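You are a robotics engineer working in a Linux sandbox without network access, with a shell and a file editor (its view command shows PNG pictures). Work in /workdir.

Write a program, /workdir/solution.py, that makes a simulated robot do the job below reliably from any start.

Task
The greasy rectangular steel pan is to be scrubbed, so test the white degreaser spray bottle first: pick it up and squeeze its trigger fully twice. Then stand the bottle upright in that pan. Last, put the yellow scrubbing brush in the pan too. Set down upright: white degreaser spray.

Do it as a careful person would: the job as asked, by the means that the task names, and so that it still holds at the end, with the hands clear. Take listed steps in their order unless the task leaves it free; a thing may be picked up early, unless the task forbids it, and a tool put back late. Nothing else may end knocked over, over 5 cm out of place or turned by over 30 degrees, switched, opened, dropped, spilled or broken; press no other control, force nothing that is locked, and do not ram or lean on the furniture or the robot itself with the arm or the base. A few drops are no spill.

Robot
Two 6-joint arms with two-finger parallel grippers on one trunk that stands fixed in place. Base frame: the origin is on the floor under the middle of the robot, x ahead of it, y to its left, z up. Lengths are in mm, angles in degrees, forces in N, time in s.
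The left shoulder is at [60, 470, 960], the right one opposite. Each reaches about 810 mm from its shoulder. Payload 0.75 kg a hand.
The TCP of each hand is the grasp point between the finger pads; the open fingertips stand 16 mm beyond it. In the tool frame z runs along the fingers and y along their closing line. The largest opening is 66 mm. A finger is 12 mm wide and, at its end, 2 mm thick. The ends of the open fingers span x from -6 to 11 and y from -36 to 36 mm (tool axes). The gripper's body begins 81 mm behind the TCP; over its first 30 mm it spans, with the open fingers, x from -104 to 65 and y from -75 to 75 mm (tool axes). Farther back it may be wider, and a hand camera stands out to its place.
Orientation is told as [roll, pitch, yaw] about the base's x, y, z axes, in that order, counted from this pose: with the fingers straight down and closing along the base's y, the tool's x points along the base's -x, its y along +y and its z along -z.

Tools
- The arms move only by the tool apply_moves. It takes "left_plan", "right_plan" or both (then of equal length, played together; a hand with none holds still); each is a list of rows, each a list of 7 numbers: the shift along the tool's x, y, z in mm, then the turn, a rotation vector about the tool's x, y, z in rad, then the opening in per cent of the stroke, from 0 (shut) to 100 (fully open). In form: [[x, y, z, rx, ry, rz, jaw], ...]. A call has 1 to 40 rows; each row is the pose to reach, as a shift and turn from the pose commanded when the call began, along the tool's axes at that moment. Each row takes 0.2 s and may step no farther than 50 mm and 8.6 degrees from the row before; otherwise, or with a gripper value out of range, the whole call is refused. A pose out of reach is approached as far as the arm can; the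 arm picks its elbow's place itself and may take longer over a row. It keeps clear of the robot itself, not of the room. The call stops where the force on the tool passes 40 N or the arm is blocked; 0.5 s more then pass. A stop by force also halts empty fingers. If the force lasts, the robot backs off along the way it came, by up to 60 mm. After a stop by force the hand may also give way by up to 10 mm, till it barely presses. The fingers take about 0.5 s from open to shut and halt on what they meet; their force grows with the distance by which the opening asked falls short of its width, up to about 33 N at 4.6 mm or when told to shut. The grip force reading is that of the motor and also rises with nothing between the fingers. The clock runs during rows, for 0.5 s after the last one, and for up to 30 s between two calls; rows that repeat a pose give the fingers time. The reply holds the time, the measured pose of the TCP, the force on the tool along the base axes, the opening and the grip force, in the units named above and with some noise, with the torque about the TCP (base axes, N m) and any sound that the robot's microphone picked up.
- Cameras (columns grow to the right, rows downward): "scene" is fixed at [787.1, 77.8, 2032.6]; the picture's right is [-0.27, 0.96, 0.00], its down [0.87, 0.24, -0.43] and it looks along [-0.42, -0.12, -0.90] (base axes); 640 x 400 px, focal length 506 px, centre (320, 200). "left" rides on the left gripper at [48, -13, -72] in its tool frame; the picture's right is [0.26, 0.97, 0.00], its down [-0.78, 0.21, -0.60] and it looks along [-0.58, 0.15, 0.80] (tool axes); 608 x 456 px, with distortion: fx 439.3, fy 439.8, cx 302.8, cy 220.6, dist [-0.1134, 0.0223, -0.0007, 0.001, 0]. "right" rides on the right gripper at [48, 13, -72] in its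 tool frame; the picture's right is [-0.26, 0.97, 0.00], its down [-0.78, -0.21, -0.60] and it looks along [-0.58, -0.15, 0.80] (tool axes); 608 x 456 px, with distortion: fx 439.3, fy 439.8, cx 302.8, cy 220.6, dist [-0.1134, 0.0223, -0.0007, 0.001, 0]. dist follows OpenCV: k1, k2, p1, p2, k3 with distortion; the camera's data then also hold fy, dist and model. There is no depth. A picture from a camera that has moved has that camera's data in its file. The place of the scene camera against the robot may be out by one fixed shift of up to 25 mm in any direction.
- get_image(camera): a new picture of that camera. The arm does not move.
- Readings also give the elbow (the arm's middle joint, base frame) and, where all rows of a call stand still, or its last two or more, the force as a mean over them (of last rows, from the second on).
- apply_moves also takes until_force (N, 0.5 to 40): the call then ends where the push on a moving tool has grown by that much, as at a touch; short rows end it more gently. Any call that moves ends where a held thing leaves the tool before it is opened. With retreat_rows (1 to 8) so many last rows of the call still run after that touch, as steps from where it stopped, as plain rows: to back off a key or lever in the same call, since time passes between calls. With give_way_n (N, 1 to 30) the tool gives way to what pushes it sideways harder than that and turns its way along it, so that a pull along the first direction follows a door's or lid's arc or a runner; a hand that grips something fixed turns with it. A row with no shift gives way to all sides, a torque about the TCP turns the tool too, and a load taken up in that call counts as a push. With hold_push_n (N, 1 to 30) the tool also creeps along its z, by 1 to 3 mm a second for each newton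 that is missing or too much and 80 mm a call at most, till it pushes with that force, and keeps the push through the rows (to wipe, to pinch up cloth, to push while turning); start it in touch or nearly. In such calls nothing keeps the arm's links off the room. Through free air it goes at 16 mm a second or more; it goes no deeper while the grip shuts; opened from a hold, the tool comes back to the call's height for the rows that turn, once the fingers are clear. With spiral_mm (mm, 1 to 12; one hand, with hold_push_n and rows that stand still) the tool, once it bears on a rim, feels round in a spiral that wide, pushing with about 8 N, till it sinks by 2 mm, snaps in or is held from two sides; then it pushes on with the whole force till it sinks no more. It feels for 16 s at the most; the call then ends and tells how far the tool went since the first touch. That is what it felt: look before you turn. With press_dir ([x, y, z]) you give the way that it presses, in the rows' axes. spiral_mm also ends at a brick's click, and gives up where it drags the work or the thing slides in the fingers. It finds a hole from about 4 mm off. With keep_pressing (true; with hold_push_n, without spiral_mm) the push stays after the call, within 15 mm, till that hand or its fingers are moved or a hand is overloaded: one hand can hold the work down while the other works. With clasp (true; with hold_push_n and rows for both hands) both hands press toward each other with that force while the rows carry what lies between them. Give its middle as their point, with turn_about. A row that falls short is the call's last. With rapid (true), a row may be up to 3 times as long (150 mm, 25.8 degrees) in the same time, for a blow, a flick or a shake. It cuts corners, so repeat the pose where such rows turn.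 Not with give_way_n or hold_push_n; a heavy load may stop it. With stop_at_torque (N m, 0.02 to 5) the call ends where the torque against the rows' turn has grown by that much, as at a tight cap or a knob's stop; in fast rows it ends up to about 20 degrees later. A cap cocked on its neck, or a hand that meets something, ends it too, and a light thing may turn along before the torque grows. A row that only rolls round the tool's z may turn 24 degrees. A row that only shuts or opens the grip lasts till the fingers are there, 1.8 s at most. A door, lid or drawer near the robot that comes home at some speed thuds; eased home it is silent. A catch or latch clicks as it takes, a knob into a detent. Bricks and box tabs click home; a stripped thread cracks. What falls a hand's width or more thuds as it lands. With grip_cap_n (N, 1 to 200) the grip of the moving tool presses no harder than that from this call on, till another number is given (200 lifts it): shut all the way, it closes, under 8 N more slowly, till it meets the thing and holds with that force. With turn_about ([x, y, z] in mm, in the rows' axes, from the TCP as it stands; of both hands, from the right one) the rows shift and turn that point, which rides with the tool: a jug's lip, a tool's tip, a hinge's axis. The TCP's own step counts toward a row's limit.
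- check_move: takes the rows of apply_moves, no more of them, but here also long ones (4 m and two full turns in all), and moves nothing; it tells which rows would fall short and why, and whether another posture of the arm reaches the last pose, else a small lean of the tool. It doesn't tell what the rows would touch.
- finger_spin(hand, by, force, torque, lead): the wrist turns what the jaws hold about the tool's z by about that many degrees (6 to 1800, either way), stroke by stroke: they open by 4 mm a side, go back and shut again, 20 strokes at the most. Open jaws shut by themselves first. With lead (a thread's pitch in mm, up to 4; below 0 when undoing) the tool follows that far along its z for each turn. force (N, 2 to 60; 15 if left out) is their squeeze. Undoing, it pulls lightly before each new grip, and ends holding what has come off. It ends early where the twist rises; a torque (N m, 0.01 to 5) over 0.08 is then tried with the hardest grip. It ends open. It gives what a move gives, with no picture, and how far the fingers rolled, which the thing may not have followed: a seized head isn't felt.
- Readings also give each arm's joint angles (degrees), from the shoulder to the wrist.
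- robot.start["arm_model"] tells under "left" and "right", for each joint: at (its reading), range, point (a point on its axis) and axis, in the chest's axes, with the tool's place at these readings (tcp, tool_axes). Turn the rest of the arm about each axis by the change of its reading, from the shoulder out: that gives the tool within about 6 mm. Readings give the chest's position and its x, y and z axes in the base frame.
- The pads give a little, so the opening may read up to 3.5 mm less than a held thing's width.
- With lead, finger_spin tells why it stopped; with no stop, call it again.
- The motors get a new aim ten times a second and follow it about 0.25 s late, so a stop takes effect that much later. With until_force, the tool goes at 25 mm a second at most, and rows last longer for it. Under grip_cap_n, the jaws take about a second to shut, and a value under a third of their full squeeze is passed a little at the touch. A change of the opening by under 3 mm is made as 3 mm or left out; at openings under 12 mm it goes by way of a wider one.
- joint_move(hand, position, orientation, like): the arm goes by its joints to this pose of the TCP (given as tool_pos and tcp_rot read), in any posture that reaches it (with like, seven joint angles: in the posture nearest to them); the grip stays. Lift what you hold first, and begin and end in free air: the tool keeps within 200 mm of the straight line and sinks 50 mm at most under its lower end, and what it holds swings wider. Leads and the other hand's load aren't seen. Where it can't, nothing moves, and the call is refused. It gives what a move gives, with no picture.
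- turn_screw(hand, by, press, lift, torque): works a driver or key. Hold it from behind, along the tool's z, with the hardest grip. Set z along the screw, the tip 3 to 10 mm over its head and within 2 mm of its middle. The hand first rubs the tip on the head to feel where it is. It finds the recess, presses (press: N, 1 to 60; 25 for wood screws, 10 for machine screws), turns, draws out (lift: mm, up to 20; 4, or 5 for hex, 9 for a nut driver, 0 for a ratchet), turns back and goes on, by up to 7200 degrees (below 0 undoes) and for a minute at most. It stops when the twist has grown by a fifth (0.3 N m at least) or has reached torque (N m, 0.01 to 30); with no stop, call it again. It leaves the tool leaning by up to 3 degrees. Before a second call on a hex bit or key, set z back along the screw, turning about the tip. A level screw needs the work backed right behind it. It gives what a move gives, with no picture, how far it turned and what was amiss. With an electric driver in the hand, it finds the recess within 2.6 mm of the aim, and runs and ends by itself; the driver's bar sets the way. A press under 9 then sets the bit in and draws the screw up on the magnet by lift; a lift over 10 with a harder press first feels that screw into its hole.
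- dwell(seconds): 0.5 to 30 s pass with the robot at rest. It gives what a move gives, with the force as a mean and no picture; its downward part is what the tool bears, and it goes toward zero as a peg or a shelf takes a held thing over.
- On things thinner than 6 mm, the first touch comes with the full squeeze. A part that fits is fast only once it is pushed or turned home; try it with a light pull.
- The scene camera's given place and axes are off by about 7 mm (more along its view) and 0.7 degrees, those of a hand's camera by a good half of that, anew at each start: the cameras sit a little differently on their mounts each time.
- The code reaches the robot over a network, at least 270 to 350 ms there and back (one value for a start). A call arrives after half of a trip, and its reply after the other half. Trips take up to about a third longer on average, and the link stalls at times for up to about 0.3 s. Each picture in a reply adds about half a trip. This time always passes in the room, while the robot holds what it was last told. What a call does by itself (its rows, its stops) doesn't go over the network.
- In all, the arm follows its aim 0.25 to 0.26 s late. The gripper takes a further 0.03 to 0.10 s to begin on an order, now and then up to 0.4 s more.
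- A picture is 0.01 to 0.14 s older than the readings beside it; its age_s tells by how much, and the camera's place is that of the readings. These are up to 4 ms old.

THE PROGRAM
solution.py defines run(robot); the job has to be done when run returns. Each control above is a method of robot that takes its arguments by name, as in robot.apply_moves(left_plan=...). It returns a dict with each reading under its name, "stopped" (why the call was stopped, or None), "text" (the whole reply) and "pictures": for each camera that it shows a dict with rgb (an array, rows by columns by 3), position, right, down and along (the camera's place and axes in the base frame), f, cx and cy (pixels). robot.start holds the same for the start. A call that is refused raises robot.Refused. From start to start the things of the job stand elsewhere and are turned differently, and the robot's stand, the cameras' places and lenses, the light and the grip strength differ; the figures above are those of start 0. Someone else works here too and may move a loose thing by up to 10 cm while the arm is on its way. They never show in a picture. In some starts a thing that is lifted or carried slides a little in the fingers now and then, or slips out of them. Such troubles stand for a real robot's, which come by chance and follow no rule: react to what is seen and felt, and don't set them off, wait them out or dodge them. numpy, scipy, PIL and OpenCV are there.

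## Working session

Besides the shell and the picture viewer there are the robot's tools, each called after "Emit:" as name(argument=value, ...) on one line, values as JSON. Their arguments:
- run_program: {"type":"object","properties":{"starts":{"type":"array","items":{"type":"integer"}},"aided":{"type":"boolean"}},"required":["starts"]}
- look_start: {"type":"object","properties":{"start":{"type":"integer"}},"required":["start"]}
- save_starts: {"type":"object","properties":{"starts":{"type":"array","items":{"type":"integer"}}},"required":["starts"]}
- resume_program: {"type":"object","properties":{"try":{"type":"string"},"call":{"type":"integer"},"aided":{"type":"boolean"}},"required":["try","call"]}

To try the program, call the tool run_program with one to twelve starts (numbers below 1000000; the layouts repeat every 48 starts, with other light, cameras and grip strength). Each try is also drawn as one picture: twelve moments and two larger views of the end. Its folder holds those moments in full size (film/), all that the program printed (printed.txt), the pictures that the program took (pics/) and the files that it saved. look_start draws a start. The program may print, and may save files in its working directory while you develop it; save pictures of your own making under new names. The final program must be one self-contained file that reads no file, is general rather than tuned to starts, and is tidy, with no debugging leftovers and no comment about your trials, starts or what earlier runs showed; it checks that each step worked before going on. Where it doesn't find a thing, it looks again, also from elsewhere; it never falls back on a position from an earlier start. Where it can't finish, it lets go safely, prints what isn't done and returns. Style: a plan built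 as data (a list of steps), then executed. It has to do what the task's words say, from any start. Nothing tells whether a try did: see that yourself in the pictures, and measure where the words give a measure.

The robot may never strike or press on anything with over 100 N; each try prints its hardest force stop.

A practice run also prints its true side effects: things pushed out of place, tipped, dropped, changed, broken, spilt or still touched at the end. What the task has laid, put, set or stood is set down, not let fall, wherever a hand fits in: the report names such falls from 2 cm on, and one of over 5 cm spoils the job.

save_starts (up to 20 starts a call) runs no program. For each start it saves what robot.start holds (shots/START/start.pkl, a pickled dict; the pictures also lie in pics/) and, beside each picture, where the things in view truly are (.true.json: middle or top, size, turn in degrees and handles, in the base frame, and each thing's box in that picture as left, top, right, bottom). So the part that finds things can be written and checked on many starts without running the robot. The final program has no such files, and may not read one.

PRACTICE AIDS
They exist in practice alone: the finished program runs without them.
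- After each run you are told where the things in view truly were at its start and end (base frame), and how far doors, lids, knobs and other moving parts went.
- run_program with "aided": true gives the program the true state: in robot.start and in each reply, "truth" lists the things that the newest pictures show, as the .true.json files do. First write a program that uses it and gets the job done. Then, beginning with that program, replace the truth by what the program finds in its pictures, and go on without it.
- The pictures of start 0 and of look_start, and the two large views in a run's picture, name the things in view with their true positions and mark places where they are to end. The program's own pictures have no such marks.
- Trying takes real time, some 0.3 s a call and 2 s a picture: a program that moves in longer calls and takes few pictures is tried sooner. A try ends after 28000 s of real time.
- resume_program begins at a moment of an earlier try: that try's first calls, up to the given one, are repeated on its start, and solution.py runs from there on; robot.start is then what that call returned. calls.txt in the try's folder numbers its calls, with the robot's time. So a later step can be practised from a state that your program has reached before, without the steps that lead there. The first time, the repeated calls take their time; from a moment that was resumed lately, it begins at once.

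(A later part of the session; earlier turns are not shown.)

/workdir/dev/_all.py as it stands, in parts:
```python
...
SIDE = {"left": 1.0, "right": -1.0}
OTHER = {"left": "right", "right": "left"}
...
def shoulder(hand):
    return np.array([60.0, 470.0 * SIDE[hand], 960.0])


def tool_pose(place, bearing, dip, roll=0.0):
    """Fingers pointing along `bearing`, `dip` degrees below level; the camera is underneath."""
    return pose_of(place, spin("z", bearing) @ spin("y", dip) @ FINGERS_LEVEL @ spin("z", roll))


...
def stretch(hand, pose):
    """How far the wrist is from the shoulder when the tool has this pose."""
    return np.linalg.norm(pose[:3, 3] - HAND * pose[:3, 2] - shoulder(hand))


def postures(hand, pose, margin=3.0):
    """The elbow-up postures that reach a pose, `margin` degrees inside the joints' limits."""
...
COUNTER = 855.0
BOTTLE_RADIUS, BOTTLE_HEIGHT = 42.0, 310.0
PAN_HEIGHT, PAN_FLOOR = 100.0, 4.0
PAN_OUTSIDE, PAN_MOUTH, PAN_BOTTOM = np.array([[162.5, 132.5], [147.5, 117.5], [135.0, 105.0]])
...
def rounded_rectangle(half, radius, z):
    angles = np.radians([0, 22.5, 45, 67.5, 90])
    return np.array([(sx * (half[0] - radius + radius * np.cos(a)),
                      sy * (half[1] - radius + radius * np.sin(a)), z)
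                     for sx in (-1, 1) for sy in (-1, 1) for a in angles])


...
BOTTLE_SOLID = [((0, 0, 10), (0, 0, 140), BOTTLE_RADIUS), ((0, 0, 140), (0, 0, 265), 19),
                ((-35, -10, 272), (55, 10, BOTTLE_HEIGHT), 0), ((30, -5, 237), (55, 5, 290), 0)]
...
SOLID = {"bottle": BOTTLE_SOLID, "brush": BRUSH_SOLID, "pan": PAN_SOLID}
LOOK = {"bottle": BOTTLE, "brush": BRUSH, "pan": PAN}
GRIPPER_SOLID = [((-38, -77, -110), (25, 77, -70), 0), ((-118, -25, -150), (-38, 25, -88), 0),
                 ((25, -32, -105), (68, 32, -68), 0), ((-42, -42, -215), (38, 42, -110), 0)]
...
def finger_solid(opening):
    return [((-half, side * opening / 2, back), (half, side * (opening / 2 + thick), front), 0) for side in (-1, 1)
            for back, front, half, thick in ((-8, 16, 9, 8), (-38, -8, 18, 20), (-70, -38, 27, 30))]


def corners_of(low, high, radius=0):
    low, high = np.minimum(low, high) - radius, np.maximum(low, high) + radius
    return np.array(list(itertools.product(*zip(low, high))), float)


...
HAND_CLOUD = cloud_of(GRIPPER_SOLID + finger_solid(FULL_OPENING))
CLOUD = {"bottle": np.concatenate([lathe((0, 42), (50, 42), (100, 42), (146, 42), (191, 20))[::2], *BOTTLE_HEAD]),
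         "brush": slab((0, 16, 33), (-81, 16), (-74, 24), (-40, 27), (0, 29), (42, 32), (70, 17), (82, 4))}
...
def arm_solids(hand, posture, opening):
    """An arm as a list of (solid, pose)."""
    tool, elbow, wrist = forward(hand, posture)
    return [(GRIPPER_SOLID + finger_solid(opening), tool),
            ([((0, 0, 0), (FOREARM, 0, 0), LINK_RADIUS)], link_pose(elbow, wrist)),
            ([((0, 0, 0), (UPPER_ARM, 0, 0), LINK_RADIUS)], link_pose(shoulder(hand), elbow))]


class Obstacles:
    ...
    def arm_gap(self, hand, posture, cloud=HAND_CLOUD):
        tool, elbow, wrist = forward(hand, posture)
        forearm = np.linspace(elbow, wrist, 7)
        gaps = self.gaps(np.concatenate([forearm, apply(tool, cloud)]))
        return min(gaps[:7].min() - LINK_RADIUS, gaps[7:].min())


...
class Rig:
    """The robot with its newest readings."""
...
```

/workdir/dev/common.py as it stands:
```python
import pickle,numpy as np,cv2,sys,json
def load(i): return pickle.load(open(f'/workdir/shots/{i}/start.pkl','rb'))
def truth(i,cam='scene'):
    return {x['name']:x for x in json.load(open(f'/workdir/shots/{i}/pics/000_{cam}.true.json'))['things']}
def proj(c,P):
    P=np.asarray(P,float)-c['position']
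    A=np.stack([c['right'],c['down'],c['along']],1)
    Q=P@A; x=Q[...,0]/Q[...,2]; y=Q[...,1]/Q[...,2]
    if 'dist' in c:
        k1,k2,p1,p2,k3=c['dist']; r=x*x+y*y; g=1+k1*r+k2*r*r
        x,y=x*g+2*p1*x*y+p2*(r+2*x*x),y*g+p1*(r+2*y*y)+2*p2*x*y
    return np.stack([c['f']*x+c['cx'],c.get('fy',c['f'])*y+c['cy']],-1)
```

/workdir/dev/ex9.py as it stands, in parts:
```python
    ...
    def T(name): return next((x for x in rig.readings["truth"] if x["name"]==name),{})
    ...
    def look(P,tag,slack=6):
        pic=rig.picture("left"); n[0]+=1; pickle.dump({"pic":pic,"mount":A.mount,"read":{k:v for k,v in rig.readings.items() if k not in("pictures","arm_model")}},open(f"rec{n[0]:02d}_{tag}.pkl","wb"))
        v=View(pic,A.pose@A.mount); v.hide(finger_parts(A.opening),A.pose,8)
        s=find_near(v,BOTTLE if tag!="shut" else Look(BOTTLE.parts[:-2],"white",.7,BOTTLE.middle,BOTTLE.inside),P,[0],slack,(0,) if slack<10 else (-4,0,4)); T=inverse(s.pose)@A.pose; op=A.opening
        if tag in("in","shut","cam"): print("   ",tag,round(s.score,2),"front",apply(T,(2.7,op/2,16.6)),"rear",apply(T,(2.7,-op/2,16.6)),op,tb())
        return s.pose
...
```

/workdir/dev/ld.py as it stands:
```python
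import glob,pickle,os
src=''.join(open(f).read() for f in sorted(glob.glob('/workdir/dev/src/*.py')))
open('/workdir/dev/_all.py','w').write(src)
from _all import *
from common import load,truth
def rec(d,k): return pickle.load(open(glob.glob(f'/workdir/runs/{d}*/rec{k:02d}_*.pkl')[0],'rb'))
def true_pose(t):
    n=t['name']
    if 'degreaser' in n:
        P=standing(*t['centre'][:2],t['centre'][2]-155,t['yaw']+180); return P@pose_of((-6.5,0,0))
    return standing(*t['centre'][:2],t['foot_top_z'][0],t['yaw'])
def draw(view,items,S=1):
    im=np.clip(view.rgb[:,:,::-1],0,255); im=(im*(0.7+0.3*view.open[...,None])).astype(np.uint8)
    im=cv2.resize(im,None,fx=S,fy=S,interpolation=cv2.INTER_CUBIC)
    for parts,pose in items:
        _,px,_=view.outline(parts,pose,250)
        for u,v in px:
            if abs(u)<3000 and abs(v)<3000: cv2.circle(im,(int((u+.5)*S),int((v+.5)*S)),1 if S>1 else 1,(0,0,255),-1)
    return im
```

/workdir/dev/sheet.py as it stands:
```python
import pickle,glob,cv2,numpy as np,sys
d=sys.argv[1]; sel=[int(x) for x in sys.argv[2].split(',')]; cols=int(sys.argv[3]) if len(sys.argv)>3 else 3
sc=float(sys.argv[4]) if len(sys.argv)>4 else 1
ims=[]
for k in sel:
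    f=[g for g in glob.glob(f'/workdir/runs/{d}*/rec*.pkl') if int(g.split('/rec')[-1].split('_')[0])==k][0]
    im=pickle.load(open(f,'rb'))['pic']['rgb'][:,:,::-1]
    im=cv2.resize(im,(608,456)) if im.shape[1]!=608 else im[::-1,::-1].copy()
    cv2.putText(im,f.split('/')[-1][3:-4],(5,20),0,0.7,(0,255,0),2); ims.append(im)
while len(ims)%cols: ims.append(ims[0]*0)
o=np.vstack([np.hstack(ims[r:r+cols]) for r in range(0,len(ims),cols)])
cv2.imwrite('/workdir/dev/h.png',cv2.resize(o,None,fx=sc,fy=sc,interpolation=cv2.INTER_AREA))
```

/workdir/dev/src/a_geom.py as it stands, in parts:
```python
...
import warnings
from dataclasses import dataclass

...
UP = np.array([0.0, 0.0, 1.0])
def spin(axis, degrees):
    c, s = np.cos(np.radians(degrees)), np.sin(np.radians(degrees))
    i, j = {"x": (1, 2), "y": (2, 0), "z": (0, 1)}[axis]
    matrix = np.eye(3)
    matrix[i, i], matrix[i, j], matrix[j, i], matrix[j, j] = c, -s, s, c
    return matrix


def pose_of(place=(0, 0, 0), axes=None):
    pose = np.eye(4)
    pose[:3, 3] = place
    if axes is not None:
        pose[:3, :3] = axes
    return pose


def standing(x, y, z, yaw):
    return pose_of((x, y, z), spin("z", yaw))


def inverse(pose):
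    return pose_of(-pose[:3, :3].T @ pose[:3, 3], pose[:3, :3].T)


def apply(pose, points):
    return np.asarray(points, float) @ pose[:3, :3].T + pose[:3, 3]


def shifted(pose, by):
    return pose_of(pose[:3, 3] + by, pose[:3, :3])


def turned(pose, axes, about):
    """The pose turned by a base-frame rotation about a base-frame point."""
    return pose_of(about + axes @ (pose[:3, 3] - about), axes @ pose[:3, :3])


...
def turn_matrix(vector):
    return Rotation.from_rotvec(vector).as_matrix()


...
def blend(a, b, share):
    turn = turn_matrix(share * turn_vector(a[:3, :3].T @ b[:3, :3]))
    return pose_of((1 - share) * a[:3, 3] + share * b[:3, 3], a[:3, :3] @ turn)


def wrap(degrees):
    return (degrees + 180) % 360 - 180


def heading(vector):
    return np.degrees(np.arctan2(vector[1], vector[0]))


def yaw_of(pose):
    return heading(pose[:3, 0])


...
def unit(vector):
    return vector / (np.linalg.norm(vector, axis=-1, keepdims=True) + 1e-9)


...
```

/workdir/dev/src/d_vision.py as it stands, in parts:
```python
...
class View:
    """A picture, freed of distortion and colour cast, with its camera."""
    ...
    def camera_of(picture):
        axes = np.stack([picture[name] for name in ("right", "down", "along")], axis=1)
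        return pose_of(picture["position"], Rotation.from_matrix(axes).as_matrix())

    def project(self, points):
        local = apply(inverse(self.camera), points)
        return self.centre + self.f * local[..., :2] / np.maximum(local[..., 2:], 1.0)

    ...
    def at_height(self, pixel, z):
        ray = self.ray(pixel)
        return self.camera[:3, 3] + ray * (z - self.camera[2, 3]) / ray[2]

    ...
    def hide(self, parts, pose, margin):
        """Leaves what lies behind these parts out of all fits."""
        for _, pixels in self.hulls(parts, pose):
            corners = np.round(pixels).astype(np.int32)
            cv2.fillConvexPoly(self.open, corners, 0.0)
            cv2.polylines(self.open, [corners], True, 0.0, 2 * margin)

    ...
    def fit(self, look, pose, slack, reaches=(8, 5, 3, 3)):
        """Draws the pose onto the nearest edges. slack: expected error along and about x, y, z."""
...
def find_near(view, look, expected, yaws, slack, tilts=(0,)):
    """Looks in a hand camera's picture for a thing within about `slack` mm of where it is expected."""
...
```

Emit:
resume_program(try="009_start40", call=16, aided=true)

```text
start 40: the program ran to its end; ended at 159 s after 60 calls; force stops 0; side effects: degreaser is still touched; picture: runs/017_start40/film.png
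truly, at the start (base frame, mm): white degreaser spray middle [559.0, -227.0, 1010.0], turned 168.0 degrees; gastro pan top [373.0, 69.0, 859.0], turned -84.0 degrees; scrubbing brush middle [414.0, -245.0, 897.0], turned 51.0 degrees; steam pan middle [373.0, 69.0, 905.0], turned -84.0 degrees; baked-on ramekin middle [483.0, -650.0, 878.0], turned -90.0 degrees; stock pot lid middle [713.0, 40.0, 1069.0], turned 0.0 degrees
truly, at the end (base frame, mm): white degreaser spray middle [337.0, 35.0, 1159.0], turned -149.0 degrees; degreaser trigger middle [363.0, 49.0, 1270.0], turned to -0.0 degrees (shut 0.0, open 22.0); gastro pan top [373.0, 69.0, 859.0], turned -84.0 degrees; scrubbing brush middle [414.0, -245.0, 897.0], turned 51.0 degrees; steam pan middle [373.0, 69.0, 905.0], turned -84.0 degrees; stock pot lid middle [713.0, 40.0, 1069.0], turned 0.0 degrees
truly, parts that move: utensil drawer slides from 0 (shut) to 400 (open) mm: 0 at the start, 0 to 0 on the way, 0 at the end; degreaser trigger turns from 0 (shut) to 22 (open) degrees: -0 at the start, -0 to 22 on the way, -0 at the end
0.7389953902304347
holder err [  4.3   7.8 -25.4] 2.80178479004964 [ 57.    6.   96.  -50.  -14.2  49. ]
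holder err [2.9 1.8 0.3] 0.36055500081780384 [ 56.8   4.4  95.3 -48.4 -14.8  47.5]
PROBE 256 18 0 42 11.5 4
    in 0.63 front [ 27.5 -37.  254.4] rear [-21.2   7.6 254.8] 66.1 ([340.0, 39.0, 1148.0], 3, -151.0, 'trig', -0.0)
    cam 0.48 front [ 49.  -17.5 248.2] rear [-17.1 -16.6 248.6] 66.1 ([335.0, 41.0, 1150.0], 3, -150.0, 'trig', 3.6)
    shut 0.3 front [ 31.6 -26.8 244.4] rear [-18.1 -27.4 246. ] 49.7 ([336.0, 40.0, 1150.0], 3, -150.0, 'trig', 22.0)
    cam 0.45 front [ 49.2 -16.1 247.7] rear [-16.9 -16.4 248.4] 66.1 ([334.0, 41.0, 1150.0], 2, -150.0, 'trig', 3.9)
    in 0.69 front [ 24.5 -29.4 257.2] rear [-21.1  18.  257.4] 65.8 ([339.0, 38.0, 1153.0], 3, -151.0, 'trig', -0.0)
    click [3.9 1.  1.6] [-4.7 -0.7 -2.7] [ 0.7  0.2 -0.4] [-0.5 -0.3  0.1] [-1.5 -3.7  0.4] [ 3.1  2.1 -1.1] [3.  1.8 1.8]
PROBE 251 18 0 45 11.5 4
    in 0.63 front [ 26.2 -37.7 251.9] rear [-20.    9.2 251.9] 65.8 ([339.0, 37.0, 1155.0], 3, -151.0, 'trig', -0.0)
    cam 0.46 front [ 49.1 -18.  245.9] rear [-17. -17. 246.] 66.1 ([333.0, 39.0, 1155.0], 3, -150.0, 'trig', 4.0)
    shut 0.28 front [ 32.5 -26.3 238.3] rear [-16.7 -28.2 239. ] 49.3 ([334.0, 39.0, 1155.0], 3, -150.0, 'trig', 22.0)
    cam 0.26 front [ 51.9 -22.3 246.4] rear [-14.1 -19.  245.5] 66.1 ([333.0, 39.0, 1155.0], 3, -150.0, 'trig', 4.3)
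    in 0.71 front [ 22.6 -27.9 254. ] rear [-23.1  19.9 253.7] 66.1 ([336.0, 37.0, 1157.0], 3, -150.0, 'trig', -0.0)
    click [-2.7 -2.  -1.1] [-0.9  0.3 -0.6] [ 0.9 -0.   0.8] [-1.2  0.  -1.3] [-1.4 -2.8  0.1] [ 3.1  2.8 -2.7] [0.3 0.5 2.6]
PROBE 256 18 -3 42 11.5 12
    in 0.6 front [ 28.5 -36.7 251. ] rear [-20.8   7.2 255.1] 66.1 ([338.0, 36.0, 1158.0], 3, -150.0, 'trig', -0.0)
    cam 0.5 front [ 44.4 -21.4 246.5] rear [-20.3  -8.  249.9] 66.1 ([335.0, 37.0, 1158.0], 2, -149.0, 'trig', 2.7)
    shut 0.5 front [ 28.3 -18.5 246.2] rear [-20.5  -8.4 249.6] 50.0 ([336.0, 36.0, 1158.0], 2, -149.0, 'trig', 22.0)
    cam 0.52 front [ 44.4 -19.5 246.8] rear [-20.3  -6.6 250.7] 66.1 ([335.0, 37.0, 1158.0], 2, -149.0, 'trig', 2.7)
    in 0.63 front [ 27.1 -33.2 261.9] rear [-22.4  10.6 261.2] 66.1 ([337.0, 35.0, 1159.0], 2, -149.0, 'trig', -0.0)
    click [3.8 0.6 1.7] [-5.4 -1.6 -3. ] [-1.1  0.1 -0.7] [1.7 0.4 0.5] [ 0.4 -1.1  2. ] [ 0.1 -0.4 -1.2] [2.7 2.  2.2]
```

```bash
cd /workdir/dev; rm -f h.png; python sheet.py 017 1,3,4,5,6,7 3 0.6
```

```text
(no output)
```

View /workdir/dev/h.png

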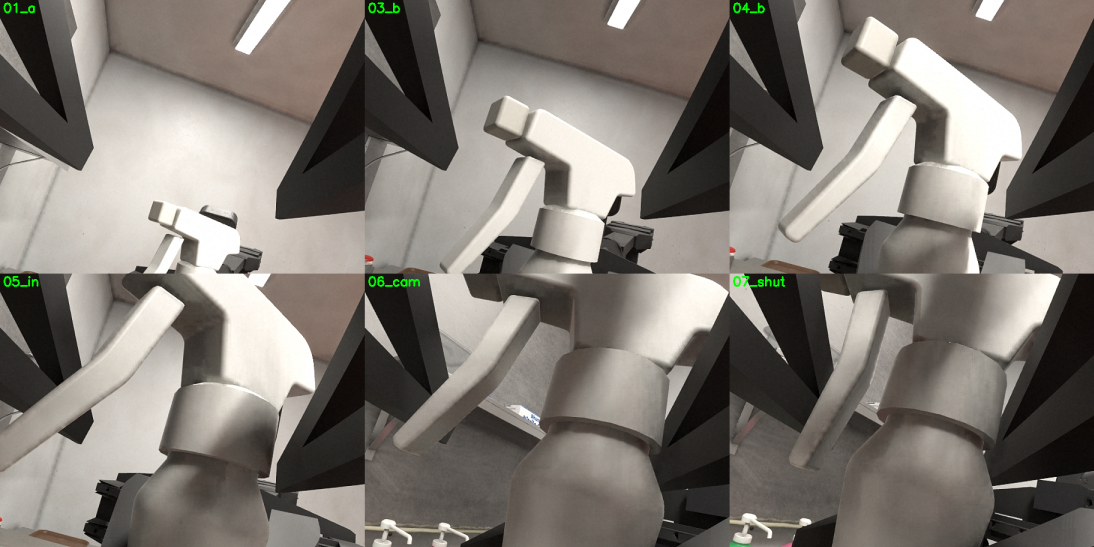

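```bash
cd /workdir/dev; cat > src/g_room.py <<'EOF'
# ---------------------------------------------------------------- what is where

FINDERS = {"pan": find_pan, "bottle": find_bottle, "brush": find_brush}
GOOD_SCORE = 0.5
COUNTER_SOLID = [((150, -1000, COUNTER - 200), (1200, 1000, COUNTER), 0)]


class Room:
    """The things' poses in the scene camera's frame, and how each hand's readings are off against it."""

    def __init__(self, rig):
        self.rig, self.poses = rig, {}
        self.camera_error = None
        self.biases = {}

    def bias(self, hand):
        return self.biases.get(hand, self.biases.get(OTHER[hand], np.zeros(3)))

    def scene_pose(self, name):
        arm = self.rig.holding(name)
        return shifted(arm.load_pose, -self.bias(arm.hand)) if arm else self.poses.get(name)

    def pose(self, name, hand):
        """A thing's pose by one hand's readings."""
        return shifted(self.scene_pose(name), self.bias(hand))

    def in_pan(self, name):
        if name not in self.poses or "pan" not in self.poses:
            return False
        inside = inverse(self.poses["pan"]) @ self.poses[name]
        return (np.abs(apply(inside, LOOK[name].middle)[:2]) < PAN_BOTTOM - 15).all()

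    def solids(self, hand, without=()):
        """The counter, the things and the other arm by one hand's readings, as a list of (solid, pose)."""
        arm, other = self.rig.arms[hand], self.rig.arms[OTHER[hand]]
        solids = [(SOLID[name], self.scene_pose(name)) for name in SOLID
                  if name not in without and name != arm.held and self.scene_pose(name) is not None]
        if "counter" not in without:
            solids.append((COUNTER_SOLID, np.eye(4)))
        if "arm" not in without:
            solids += [(solid, shifted(pose, -self.bias(other.hand)))
                       for solid, pose in arm_solids(other.hand, other.posture, other.opening)]
        return [(solid, shifted(pose, self.bias(hand))) for solid, pose in solids]

    def unseen(self, hand):
        """Where other things may stand: tall ones beyond the pan and along the wall, low ones at the back."""
        boxes = [((800, -1000, COUNTER), (1200, 1000, 1700), 0), ((560, -1000, COUNTER), (1200, 1000, COUNTER + 50), 0)]
        if "pan" in self.poses:
            outline = apply(self.poses["pan"], rounded_rectangle(PAN_OUTSIDE, 30, 0))
            back, middle = max(outline[:, 0].max(), 550), outline[:, 1].mean()
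            boxes.append(((back, middle - 150, COUNTER), (1200, middle + 200, COUNTER + 200), 0))
            boxes.append(((back + 70, middle - 200, COUNTER), (1200, middle + 200, COUNTER + 250), 0))
        return [(boxes, pose_of(self.bias(hand)))]

    def obstacles(self, hand, without=()):
        return Obstacles(self.solids(hand, without))

    def overview(self, picture=None):
        """The scene camera's view, without what the arms hide."""
        picture = picture or self.rig.picture("scene")
        view = View(picture, shifted(View.camera_of(picture), -(self.camera_error or 0.0) * UP))
        for arm in self.rig.arms.values():
            for solid, pose in arm_solids(arm.hand, arm.posture, arm.opening):
                view.hide([corners_of(*box) for box in solid], shifted(pose, -self.bias(arm.hand)),
                          3 if arm.hand in self.biases else 8)
        return view

    def survey(self, view=None):
        """Looks where the things stand now; one that is neither seen nor hidden is forgotten."""
        view = view or self.overview()
        for name, finder in FINDERS.items():
            if self.rig.holding(name):
                view.hide(LOOK[name].parts, self.scene_pose(name), 4)
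        for name, finder in FINDERS.items():
            if self.rig.holding(name):
                continue
            found = finder(view)
            if name == "pan" and self.camera_error is None and found and found.score > 0.7 and found.seen > 0.8:
                self.camera_error = found.pose[2, 3] - COUNTER
                view.camera = shifted(view.camera, -self.camera_error * UP)
                found.pose = shifted(found.pose, -self.camera_error * UP)
            if name in self.poses:
                still = view.fit(LOOK[name], self.poses[name], np.array([4, 4, 3, 0.3, 0.3, 2]), (3, 3))
                if found is None or found.worth < still.worth + 0.08 or found.score < GOOD_SCORE:
                    if still.seen > 0.4 and still.score < 0.7 * GOOD_SCORE:
                        del self.poses[name]
                    continue
            if found and found.score > GOOD_SCORE and found.seen > 0.4:
                self.poses[name] = self.set_level(view, name, found.pose)
        return view

    def set_level(self, view, name, pose):
        """A fitted pose, slid along the line of sight until it stands on the counter or in the pan."""
        self.poses[name] = pose
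        level = COUNTER + (PAN_FLOOR if name != "pan" and self.in_pan(name) else 0)
        middle = apply(pose, LOOK[name].middle)
        middle = view.at_height(view.project(middle), level + LOOK[name].middle[2])
        return standing(middle[0], middle[1], level, yaw_of(pose))

    def sight(self, arm, name, expected, slack, yaws=(0,)):
        """A thing's pose by a hand's camera, or None where it is not about where it is expected."""
        view = arm.look()
        if arm.held and arm.held != name:
            view.hide(LOOK[arm.held].parts, arm.load_pose, 14)
        found = find_near(view, LOOK[name], expected, yaws, slack, (-4, 0, 4) if slack > 12 else (0,))
        if found is None or found.score < 0.45 or found.seen < 0.15:
            return None
        return found.pose


EOF
cat > src/h_plans.py <<'EOF'
# ---------------------------------------------------------------- choosing grips and places
# Every choice is the cheapest of a set of candidates; the cost grows as an arm nears its limits
# or a gap gets narrow, and is infinite where it can't be done.

WAIST, HOLD_DIP = 215.0, -8.0
BRUSH_DIPS = (88, 74, 60, 48)
OVER_RIM = PAN_HEIGHT + 32
SECOND_PICK = 6.0       # the cost of setting a thing down on the way to take it anew


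def over(value, limit, scale):
    return (max(0.0, value - limit) / scale) ** 2


def tightness(gap, roomy=28.0, least=6.0):
    return np.inf if gap < least else over(-gap, -roomy, 0.4 * (roomy - least))


def easiest_posture(hand, pose):
    return min(postures(hand, pose, 8), key=lambda p: abs(p[3]) + 0.3 * abs(p[5]), default=None)


def strain(hand, pose):
    span = stretch(hand, pose)
    posture = easiest_posture(hand, pose) if span < 590 else None
    if posture is None:
        return np.inf
    roll, bend, hand_roll = np.abs(posture[3:])
    return (over(span, 530, 45) + over(-span, -300, 50) + over(roll, 45, 60) + over(hand_roll, 100, 50)
            + over(bend, 85 if posture[4] > 0 else 55, 35) + over(-bend, -16, 9))


def waist_grip(bearing):
    """The tool's pose in the bottle's frame when it holds the waist of the neck."""
    return tool_pose((0, 0, WAIST), bearing, HOLD_DIP) @ pose_of((0, 0, 4))


def waist_approach(grip):
    ahead = unit(grip[:3, 2] * (1, 1, 0))
    return [shifted(grip, -gap * ahead) for gap in (135, 80, 45, 0)]


def handle_grip(end, dip):
    """The tool's pose in the brush's frame when it holds the middle of the handle."""
    return tool_pose((-5, 0, 70), end, dip)


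def handle_approach(grip):
    return [grip @ pose_of((35, 0, -105)), grip @ pose_of((8, 0, -55)), grip]


def trigger_pose(side, yaw, across, depth, lower=0.0):
    """The tool's pose in the bottle's frame with one finger before the trigger and one behind the collar.

    `yaw` turns the fingers from square toward the bottle's back, `across` is the offset of their middle
    toward the trigger, and `depth` is how far their tips are past the bottle's axis."""
    return tool_pose((0, 0, 258), -side * (90 + yaw), 18) @ pose_of((lower - 2.7, side * across, depth - 16.6))


def trigger_approach(side):
    """Trigger and collar together fill the open fingers, so the fingers go in aslant."""
    return [trigger_pose(side, 42, 11.5, depth, lower) for depth, lower in ((-125, 22), (-80, 6), (-48, 0), (-20, 0), (7, 0))]


def trigger_seat(side):
    return trigger_pose(side, 10, 14, 11)


APPROACH = {"bottle": waist_approach, "brush": handle_approach}


class Planner:
    """Choices for one hand, given where things stand now."""

    def __init__(self, room, hand):
        self.room, self.hand = room, hand
        self.floor = COUNTER + room.bias(hand)[2]
        self.pan = room.pose("pan", hand)
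        self.unseen = Obstacles(room.unseen(hand))

    @cache
    def around(self, *without):
        return self.room.obstacles(self.hand, ("arm", *without))

    def bearings(self, place, widest):
        radial = 10 * round(heading(place - shoulder(self.hand)) / 10)
        return range(radial - widest, radial + widest + 1, 10)

    def handling(self, tools, *without):
        """The cost of taking the hand through some poses."""
        cost = max(strain(self.hand, tool) for tool in tools)
        if cost == np.inf:
            return cost
        joints = [easiest_posture(self.hand, tool) for tool in tools]
        gap = min(self.around(*without).arm_gap(self.hand, posture) for posture in joints)
        doubt = min(self.unseen.gap(HAND_CLOUD, tool) for tool in tools)
        return cost + tightness(gap) + min(over(-doubt, -15, 15), 8)

    def hover(self, name, goal):
        """The tool's pose above a goal with the thing over the pan's rim; a brush may lean for more reach."""
        tool = shifted(goal, OVER_RIM * UP)
        outward = unit((goal[:3, 3] - shoulder(self.hand)) * (1, 1, 0))
        for lean in (0, 8, 16, 24) if name == "brush" else (0,):
            leaning = turned(tool, turn_matrix(np.radians(lean) * np.cross(outward, UP)), tool[:3, 3])
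            leaning = shifted(leaning, 1.3 * lean * UP)
            if stretch(self.hand, leaning) < 578:
                break
        return leaning

    def taking(self, name, pose, grip):
        stages = APPROACH[name](grip)
        cost = self.handling([pose @ stages[0], pose @ stages[-1]], name)
        return max(cost, strain(self.hand, self.hover(name, pose @ grip)))

    def putting(self, name, pose, grip, *without):
        cost = self.handling([pose @ grip, self.hover(name, pose @ grip)], name, *without)
        return cost + min(over(-self.unseen.gap(CLOUD[name], shifted(pose, 55 * UP)), -10, 15), 8)

    # -- where to hold the bottle for the other hand

    @cached_property
    def stations(self):
        """(cost, place) of the places for the bottle's foot, low over the counter or else over the rim."""
        found = []
        for x, y in itertools.product((330, 380, 430), range(-200, 251, 50)):
            below = self.around("bottle", "counter").gap(CLOUD["bottle"][:56], standing(x, y, self.floor, 0))
            outside = (np.abs(apply(inverse(self.pan), (x, y, 0))[:2]) > PAN_MOUTH).any()
            if below > 25 and outside:
                found.append((0.0, (x, y, self.floor + 55)))
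            found.append((1.0 if below > 10 else 2.0, (x, y, self.floor + OVER_RIM)))
        return found

    @cache
    def holding_at(self, place, bearing):
        return strain(self.hand, standing(*place, 0) @ waist_grip(bearing))

    @cache
    def squeezing_at(self, place, yaw):
        """(cost, side) for the other hand to work the trigger of a bottle that is held like this."""
        bottle, hand = standing(*place, yaw), OTHER[self.hand]
        side = 1 if apply(inverse(bottle), shoulder(hand))[1] > 0 else -1
        stages = trigger_approach(side)
        return max(strain(hand, bottle @ tool) for tool in (stages[0], stages[-1], trigger_seat(side))), side

    @staticmethod
    @cache
    def crowding(grip_bearing, side):
        """The cost of the two hands' nearness to each other at the bottle."""
        holder = Obstacles([(GRIPPER_SOLID + finger_solid(32), waist_grip(grip_bearing))])
        gap = min(holder.gap(HAND_CLOUD, tool) for tool in (trigger_approach(side)[-1], trigger_seat(side)))
        return tightness(gap, 18, 8)

    @cache
    def station(self, grip_bearing):
        """(cost, the bottle's pose, the side to come from) for squeezing, given the bearing of the grip."""
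        best = (np.inf, None, None)
        for cost, place in self.stations:
            for bearing in self.bearings(place, 60):
                holding = cost + self.holding_at(place, bearing)
                if holding < best[0]:
                    yaw = wrap(bearing - grip_bearing)
                    squeezing, side = self.squeezing_at(place, yaw)
                    total = holding + squeezing + self.crowding(grip_bearing, side)
                    if total < best[0]:
                        best = (total, standing(*place, yaw), side)
        return best

    # -- where to put things

    def counter_places(self):
        return [(x, y, self.floor) for x in (320, 360, 400, 440) for y in range(-280, 121, 40)
                if (np.abs(apply(inverse(self.pan), (x, y, 0))[:2]) > PAN_OUTSIDE).any()]

    @cache
    def brush_places(self):
        """(cost, the brush's pose, dip) of the ways to put the brush into the empty pan, cheapest first."""
        found = []
        for yaw in range(0, 360, 15):
            spare = PAN_BOTTOM - np.abs(CLOUD["brush"] @ spin("z", yaw).T).max(0)[:2]
            for margin, x, y in itertools.product((22, 10), (-1, 0, 1), (-1, 0, 1)):
                offset = np.maximum(spare - margin, 0) * (x, y)
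                pose = self.pan @ standing(*offset, PAN_FLOOR, yaw)
                ahead = abs(wrap(yaw_of(pose) - heading(pose[:3, 3] - shoulder(self.hand))))
                for dip in BRUSH_DIPS if x or y else ():
                    if ahead < (125 if dip > 80 else 70):
                        cost = self.putting("brush", pose, handle_grip(0, dip), "bottle")
                        found.append((cost + tightness(min(spare - abs(offset)), 22, 0), pose, dip))
        return sorted((place for place in found if place[0] < np.inf), key=lambda place: place[0])

    def brush_place(self, bottle, dip):
        """(cost, the brush's pose) of the best place in the pan beside the bottle, its handle along +x."""
        best = (np.inf, None)
        beside = Obstacles([(BOTTLE_SOLID + [((0, 0, 285), (0, 0, 285), 50)], bottle)])
        grip = handle_grip(0, dip)
        for cost, pose, place_dip in self.brush_places():
            if cost >= best[0]:
                break
            if place_dip == dip:
                cloud = np.concatenate([apply(inverse(grip), CLOUD["brush"]), HAND_CLOUD])
                top = self.hover("brush", pose @ grip)
                gap = min(beside.gap(cloud, blend(pose @ grip, top, share)) for share in (0, 0.5, 1))
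                best = min(best, (cost + tightness(gap, 34, 10), pose), key=lambda b: b[0])
        return best

    @cache
    def brush_grip(self, dip):
        """(cost, grip) for taking the brush from where it lies."""
        return self.brush_grip_at(self.room.pose("brush", self.hand), dip)

    def brush_grip_at(self, pose, dip):
        return min(((self.taking("brush", pose, handle_grip(end, dip)), handle_grip(end, dip)) for end in (0, 180)),
                   key=lambda option: option[0])


class Choices:
    """Choices that weigh both hands and the steps still to come."""

    def __init__(self, room):
        self.room = room
        self.planners = {hand: Planner(room, hand) for hand in SIDE}

    def as_seen_by(self, hand, pose, seer):
        return shifted(pose, self.room.bias(hand) - self.room.bias(seer))

    def brush_way(self, bottle, seer):
        """(cost, hand, dip) of the best way to put the brush beside the bottle, and whether it is handed on."""
        options = []
        for (hand, planner), dip in itertools.product(self.planners.items(), BRUSH_DIPS):
            putting = planner.brush_place(self.as_seen_by(hand, bottle, seer), dip)[0]
            taking = planner.brush_grip(dip)[0] if "brush" in self.room.poses else 0.0
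            options.append((putting + min(taking, SECOND_PICK), hand, dip, taking > SECOND_PICK))
        return min(options)

    @cache
    def bottle_place(self, hand):
        """(cost, place, bearing) for standing the bottle in the pan with room left for the brush."""
        planner, best = self.planners[hand], (np.inf, None, None)
        for margin, x, y in itertools.product((24, 12), (-1, -0.5, 0, 0.5, 1), (-1, 0, 1)):
            place = apply(planner.pan, (*(PAN_BOTTOM - BOTTLE_RADIUS - margin) * (x, y), PAN_FLOOR))
            cost, bearing = min((planner.putting("bottle", standing(*place, 0), waist_grip(bearing)), bearing)
                                for bearing in planner.bearings(place, 10))
            cost += tightness(margin, 24, 0)
            if cost < best[0] and (abs(x) == 1 or y):
                cost += min(self.brush_way(standing(*place, 0), hand)[0], 30)
                best = min(best, (cost, place, bearing), key=lambda b: b[0])
        return best

    def bottle_grip(self, poses, squeeze):
        """(cost, hand, grip) for taking the bottle, given its pose by each hand's readings."""
        best = (np.inf, None, None)
        for hand, pose in poses.items():
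            planner = self.planners[hand]
            for bearing in planner.bearings(pose[:3, 3], 60):
                grip_bearing = int(wrap(10 * round((bearing - yaw_of(pose)) / 10)))
                cost = planner.taking("bottle", pose, waist_grip(grip_bearing))
                if cost < best[0]:
                    cost += min(planner.station(grip_bearing)[0], 2 * SECOND_PICK) if squeeze else 0
                    cost += min(self.bottle_place(hand)[0], 2 * SECOND_PICK + self.least_place_cost())
                    best = min(best, (cost, hand, waist_grip(grip_bearing)), key=lambda b: b[0])
        return best

    def least_place_cost(self):
        return min(self.bottle_place(hand)[0] for hand in SIDE)


EOF
sed -i 's/^from dataclasses import dataclass$/from dataclasses import dataclass\nfrom functools import cache, cached_property/' src/a_geom.py
cat > t_plan.py <<'EOF'
from ld import *
import time,sys
np.set_printoptions(suppress=True,precision=1,linewidth=200)
class FakeRobot:
    def __init__(s,i): s.start=load(i)
def make(i,move=None):
    rig=Rig(FakeRobot(i)); room=Room(rig); T=truth(i)
    for n,k in(('pan','steam pan'),('bottle','white degreaser spray'),('brush','scrubbing brush')): room.poses[n]=true_pose(T[k])
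    return room
if __name__=='__main__':
  print([ (b,round(min(Planner.crowding(b,1),99),1)) for b in range(-180,180,10)])
  for i in eval(sys.argv[1]):
    room=make(i); t0=time.time(); C=Choices(room); P=room.poses['bottle']
    c,h,g=C.bottle_grip({h:P for h in SIDE},True); gb=int(round(heading(g[:3,2])))
    pl=C.planners[h]; sc,sp,side=pl.station(gb); bc,place,bear=C.bottle_place(h)
    w=C.brush_way(standing(*place,0),h) if place is not None else None
    print(f"{i:2d} {h[0]} tot {c:4.1f} pick {pl.taking('bottle',P,g):.1f} off {wrap(heading((P@g)[:3,2])-heading(P[:3,3]-shoulder(h))):4.0f} | st {sc:4.1f}",None if sp is None else (sp[:3,3].round(),round(yaw_of(sp))),f"| put {bc:4.1f}",None if w is None else (round(w[0],1),w[1][0],w[2],bool(w[3])),f"{time.time()-t0:.1f}s")
EOF
python t_plan.py "range(0,6)"
```

```text
[(-180, 99), (-170, 99), (-160, 99), (-150, 99), (-140, 99), (-130, 99), (-120, 99), (-110, 99), (-100, 99), (-90, 99), (-80, 99), (-70, 99), (-60, 99), (-50, 99), (-40, 99), (-30, np.float64(4.8)), (-20, np.float64(2.0)), (-10, np.float64(3.3)), (0, np.float64(3.2)), (10, np.float64(1.8)), (20, np.float64(0.4)), (30, np.float64(0.3)), (40, np.float64(0.1)), (50, np.float64(0.1)), (60, np.float64(0.0)), (70, np.float64(0.1)), (80, np.float64(0.8)), (90, np.float64(1.5)), (100, np.float64(1.5)), (110, np.float64(2.1)), (120, np.float64(2.4)), (130, 99), (140, 99), (150, 99), (160, 99), (170, 99)]
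 0 r tot 10.5 pick 0.3 off  -23 | st  1.4 (array([380.,  50., 987.]), 40) | put  8.8 (np.float64(7.2), 'l', 74, True) 13.3s
 1 r tot  9.6 pick 0.6 off  -33 | st  0.6 (array([330., -50., 910.]), 150) | put  8.4 (np.float64(6.9), 'l', 74, True) 9.3s
 2 l tot  8.9 pick 0.1 off   25 | st  0.3 (array([330.,   0., 910.]), -20) | put  8.5 (np.float64(6.9), 'l', 74, True) 6.1s
 3 r tot 11.9 pick 1.8 off  -65 | st  1.7 (array([330., 100., 987.]), 140) | put  8.4 (np.float64(6.9), 'l', 74, True) 13.9s
 4 r tot  8.2 pick 1.3 off   63 | st  1.3 (array([330., 100., 987.]), 150) | put  5.5 (np.float64(5.1), 'r', 60, False) 11.9s
 5 l tot  5.5 pick 0.1 off   -9 | st  0.3 (array([330.,  50., 910.]), -30) | put  5.1 (np.float64(3.5), 'l', 48, False) 6.2s
```

```bash
cd /workdir/dev; python - <<'EOF'
s=open('src/h_plans.py').read()
a=s.index("    @cache\n    def brush_places(self):"); b=s.index("    @cache\n    def brush_grip(self, dip):")
s=s[:a]+'''    @cache
    def brush_places(self, dip):
        """(cost, the brush's pose, the points swept on the way down) in the empty pan, cheapest first."""
        found, grip = [], handle_grip(0, dip)
        cloud = np.concatenate([apply(inverse(grip), CLOUD["brush"]), HAND_CLOUD])
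        for yaw in range(0, 360, 15):
            spare = PAN_BOTTOM - np.abs(CLOUD["brush"] @ spin("z", yaw).T).max(0)[:2]
            for margin, x, y in itertools.product((22, 10), (-1, 0, 1), (-1, 0, 1)):
                offset = np.maximum(spare - margin, 0) * (x, y)
                pose = self.pan @ standing(*offset, PAN_FLOOR, yaw)
                ahead = abs(wrap(yaw_of(pose) - heading(pose[:3, 3] - shoulder(self.hand))))
                if (x or y) and ahead < (125 if dip > 80 else 80) and stretch(self.hand, pose @ grip) < 590:
                    cost = self.putting("brush", pose, grip, "bottle") + tightness(min(spare - abs(offset)), 22, 0)
                    if cost < np.inf:
                        way = (blend(pose @ grip, self.hover("brush", pose @ grip), share) for share in (0, 0.5, 1))
                        found.append((cost, pose, np.concatenate([apply(tool, cloud) for tool in way])))
        return sorted(found, key=lambda place: place[0])

    def brush_place(self, foot, dip):
        """(cost, the brush's pose) of the best place beside a bottle with this foot, for a grip at end 0."""
        best = (np.inf, None)
        for cost, pose, swept in self.brush_places(dip):
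            if cost >= best[0]:
                break
            gap = (np.hypot(*(swept - foot)[:, :2].T) - np.interp(swept[:, 2] - foot[2], *BOTTLE_GIRTH)).min()
            best = min(best, (cost + tightness(gap, 32, 8), pose), key=lambda b: b[0])
        return best

'''+s[b:]
s=s.replace('''SECOND_PICK = 6.0''','''BOTTLE_GIRTH = ((150, 195, 215, 235, 320, 350), (42, 22, 22, 55, 55, 0))     # heights, and its reach there
SECOND_PICK = 6.0''')
s=s.replace('''    def as_seen_by(self, hand, pose, seer):
        return shifted(pose, self.room.bias(hand) - self.room.bias(seer))

    def brush_way(self, bottle, seer):
        """(cost, hand, dip) of the best way to put the brush beside the bottle, and whether it is handed on."""''','''    def brush_way(self, foot):
        """(cost, hand, dip, whether it has to be handed on) for putting the brush beside the bottle's foot."""''')
s=s.replace("planner.brush_place(self.as_seen_by(hand, bottle, seer), dip)[0]","planner.brush_place(foot + self.room.bias(hand), dip)[0]")
s=s.replace("self.brush_way(standing(*place, 0), hand)[0]","self.brush_way(place - self.room.bias(hand))[0]")
open('src/h_plans.py','w').write(s)
s=open('t_plan.py').read().replace("C.brush_way(standing(*place,0),h)","C.brush_way(place)").replace("  print([ (b,","  if 0: print([ (b,").replace("(round(w[0],1),","(round(float(w[0]),1),")
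open('t_plan.py','w').write(s)
EOF
python - <<'EOF'
from t_plan import *
room=make(4); C=Choices(room)
for h in SIDE:
  pl=C.planners[h]
  for dip in BRUSH_DIPS:
    t0=time.time(); L=pl.brush_places(dip); out=f"{h} {dip} n={len(L)} {time.time()-t0:.1f}s"
    if L:
        c,pose,_=L[0]; g=handle_grip(0,dip); T=pose@g; H=pl.hover('brush',T)
        out+=f" c={c:.1f} strain {strain(h,T):.1f} {strain(h,H):.1f} q {easiest_posture(h,H)} gap {pl.around('brush','bottle').arm_gap(h,easiest_posture(h,T)):.0f} {(inverse(pl.pan)@pose)[:2,3]}"
    print(out,'take',round(pl.brush_grip(dip)[0],1))
EOF
```

```text
left 88 n=239 0.4s c=0.0 strain 0.0 0.0 q [50.2  9.7 77.4 -0.  90.9  0.2] gap 35 [ 43.7 -13.7] take inf
left 74 n=113 0.2s c=0.0 strain 0.0 0.0 q [ 41.4  12.5  74.9  12.9  83.1 -54.1] gap 32 [ 0. -1.] take inf
left 60 n=90 0.2s c=0.0 strain 0.0 0.0 q [44.1  7.8 85.1  3.5 57.3 -7. ] gap 33 [-43.7  13.7] take inf
left 48 n=41 0.2s c=0.0 strain 0.0 0.0 q [ 51.4   2.7  96.4 -16.7  41.4  25. ] gap 39 [-34.9  25.2] take inf
right 88 n=0 0.0s take 0.0
right 74 n=0 0.0s take 0.0
right 60 n=16 0.1s c=4.6 strain 1.4 0.6 q [ 62.   30.6  54.1  26.6  49.7 -50.4] gap 12 [70.7 -0.6] take 0.0
right 48 n=9 0.1s c=2.3 strain 1.0 1.0 q [ 68.8  36.9  48.  -29.1  44.4  42.7] gap 18 [  0.  -13.7] take 0.0
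```

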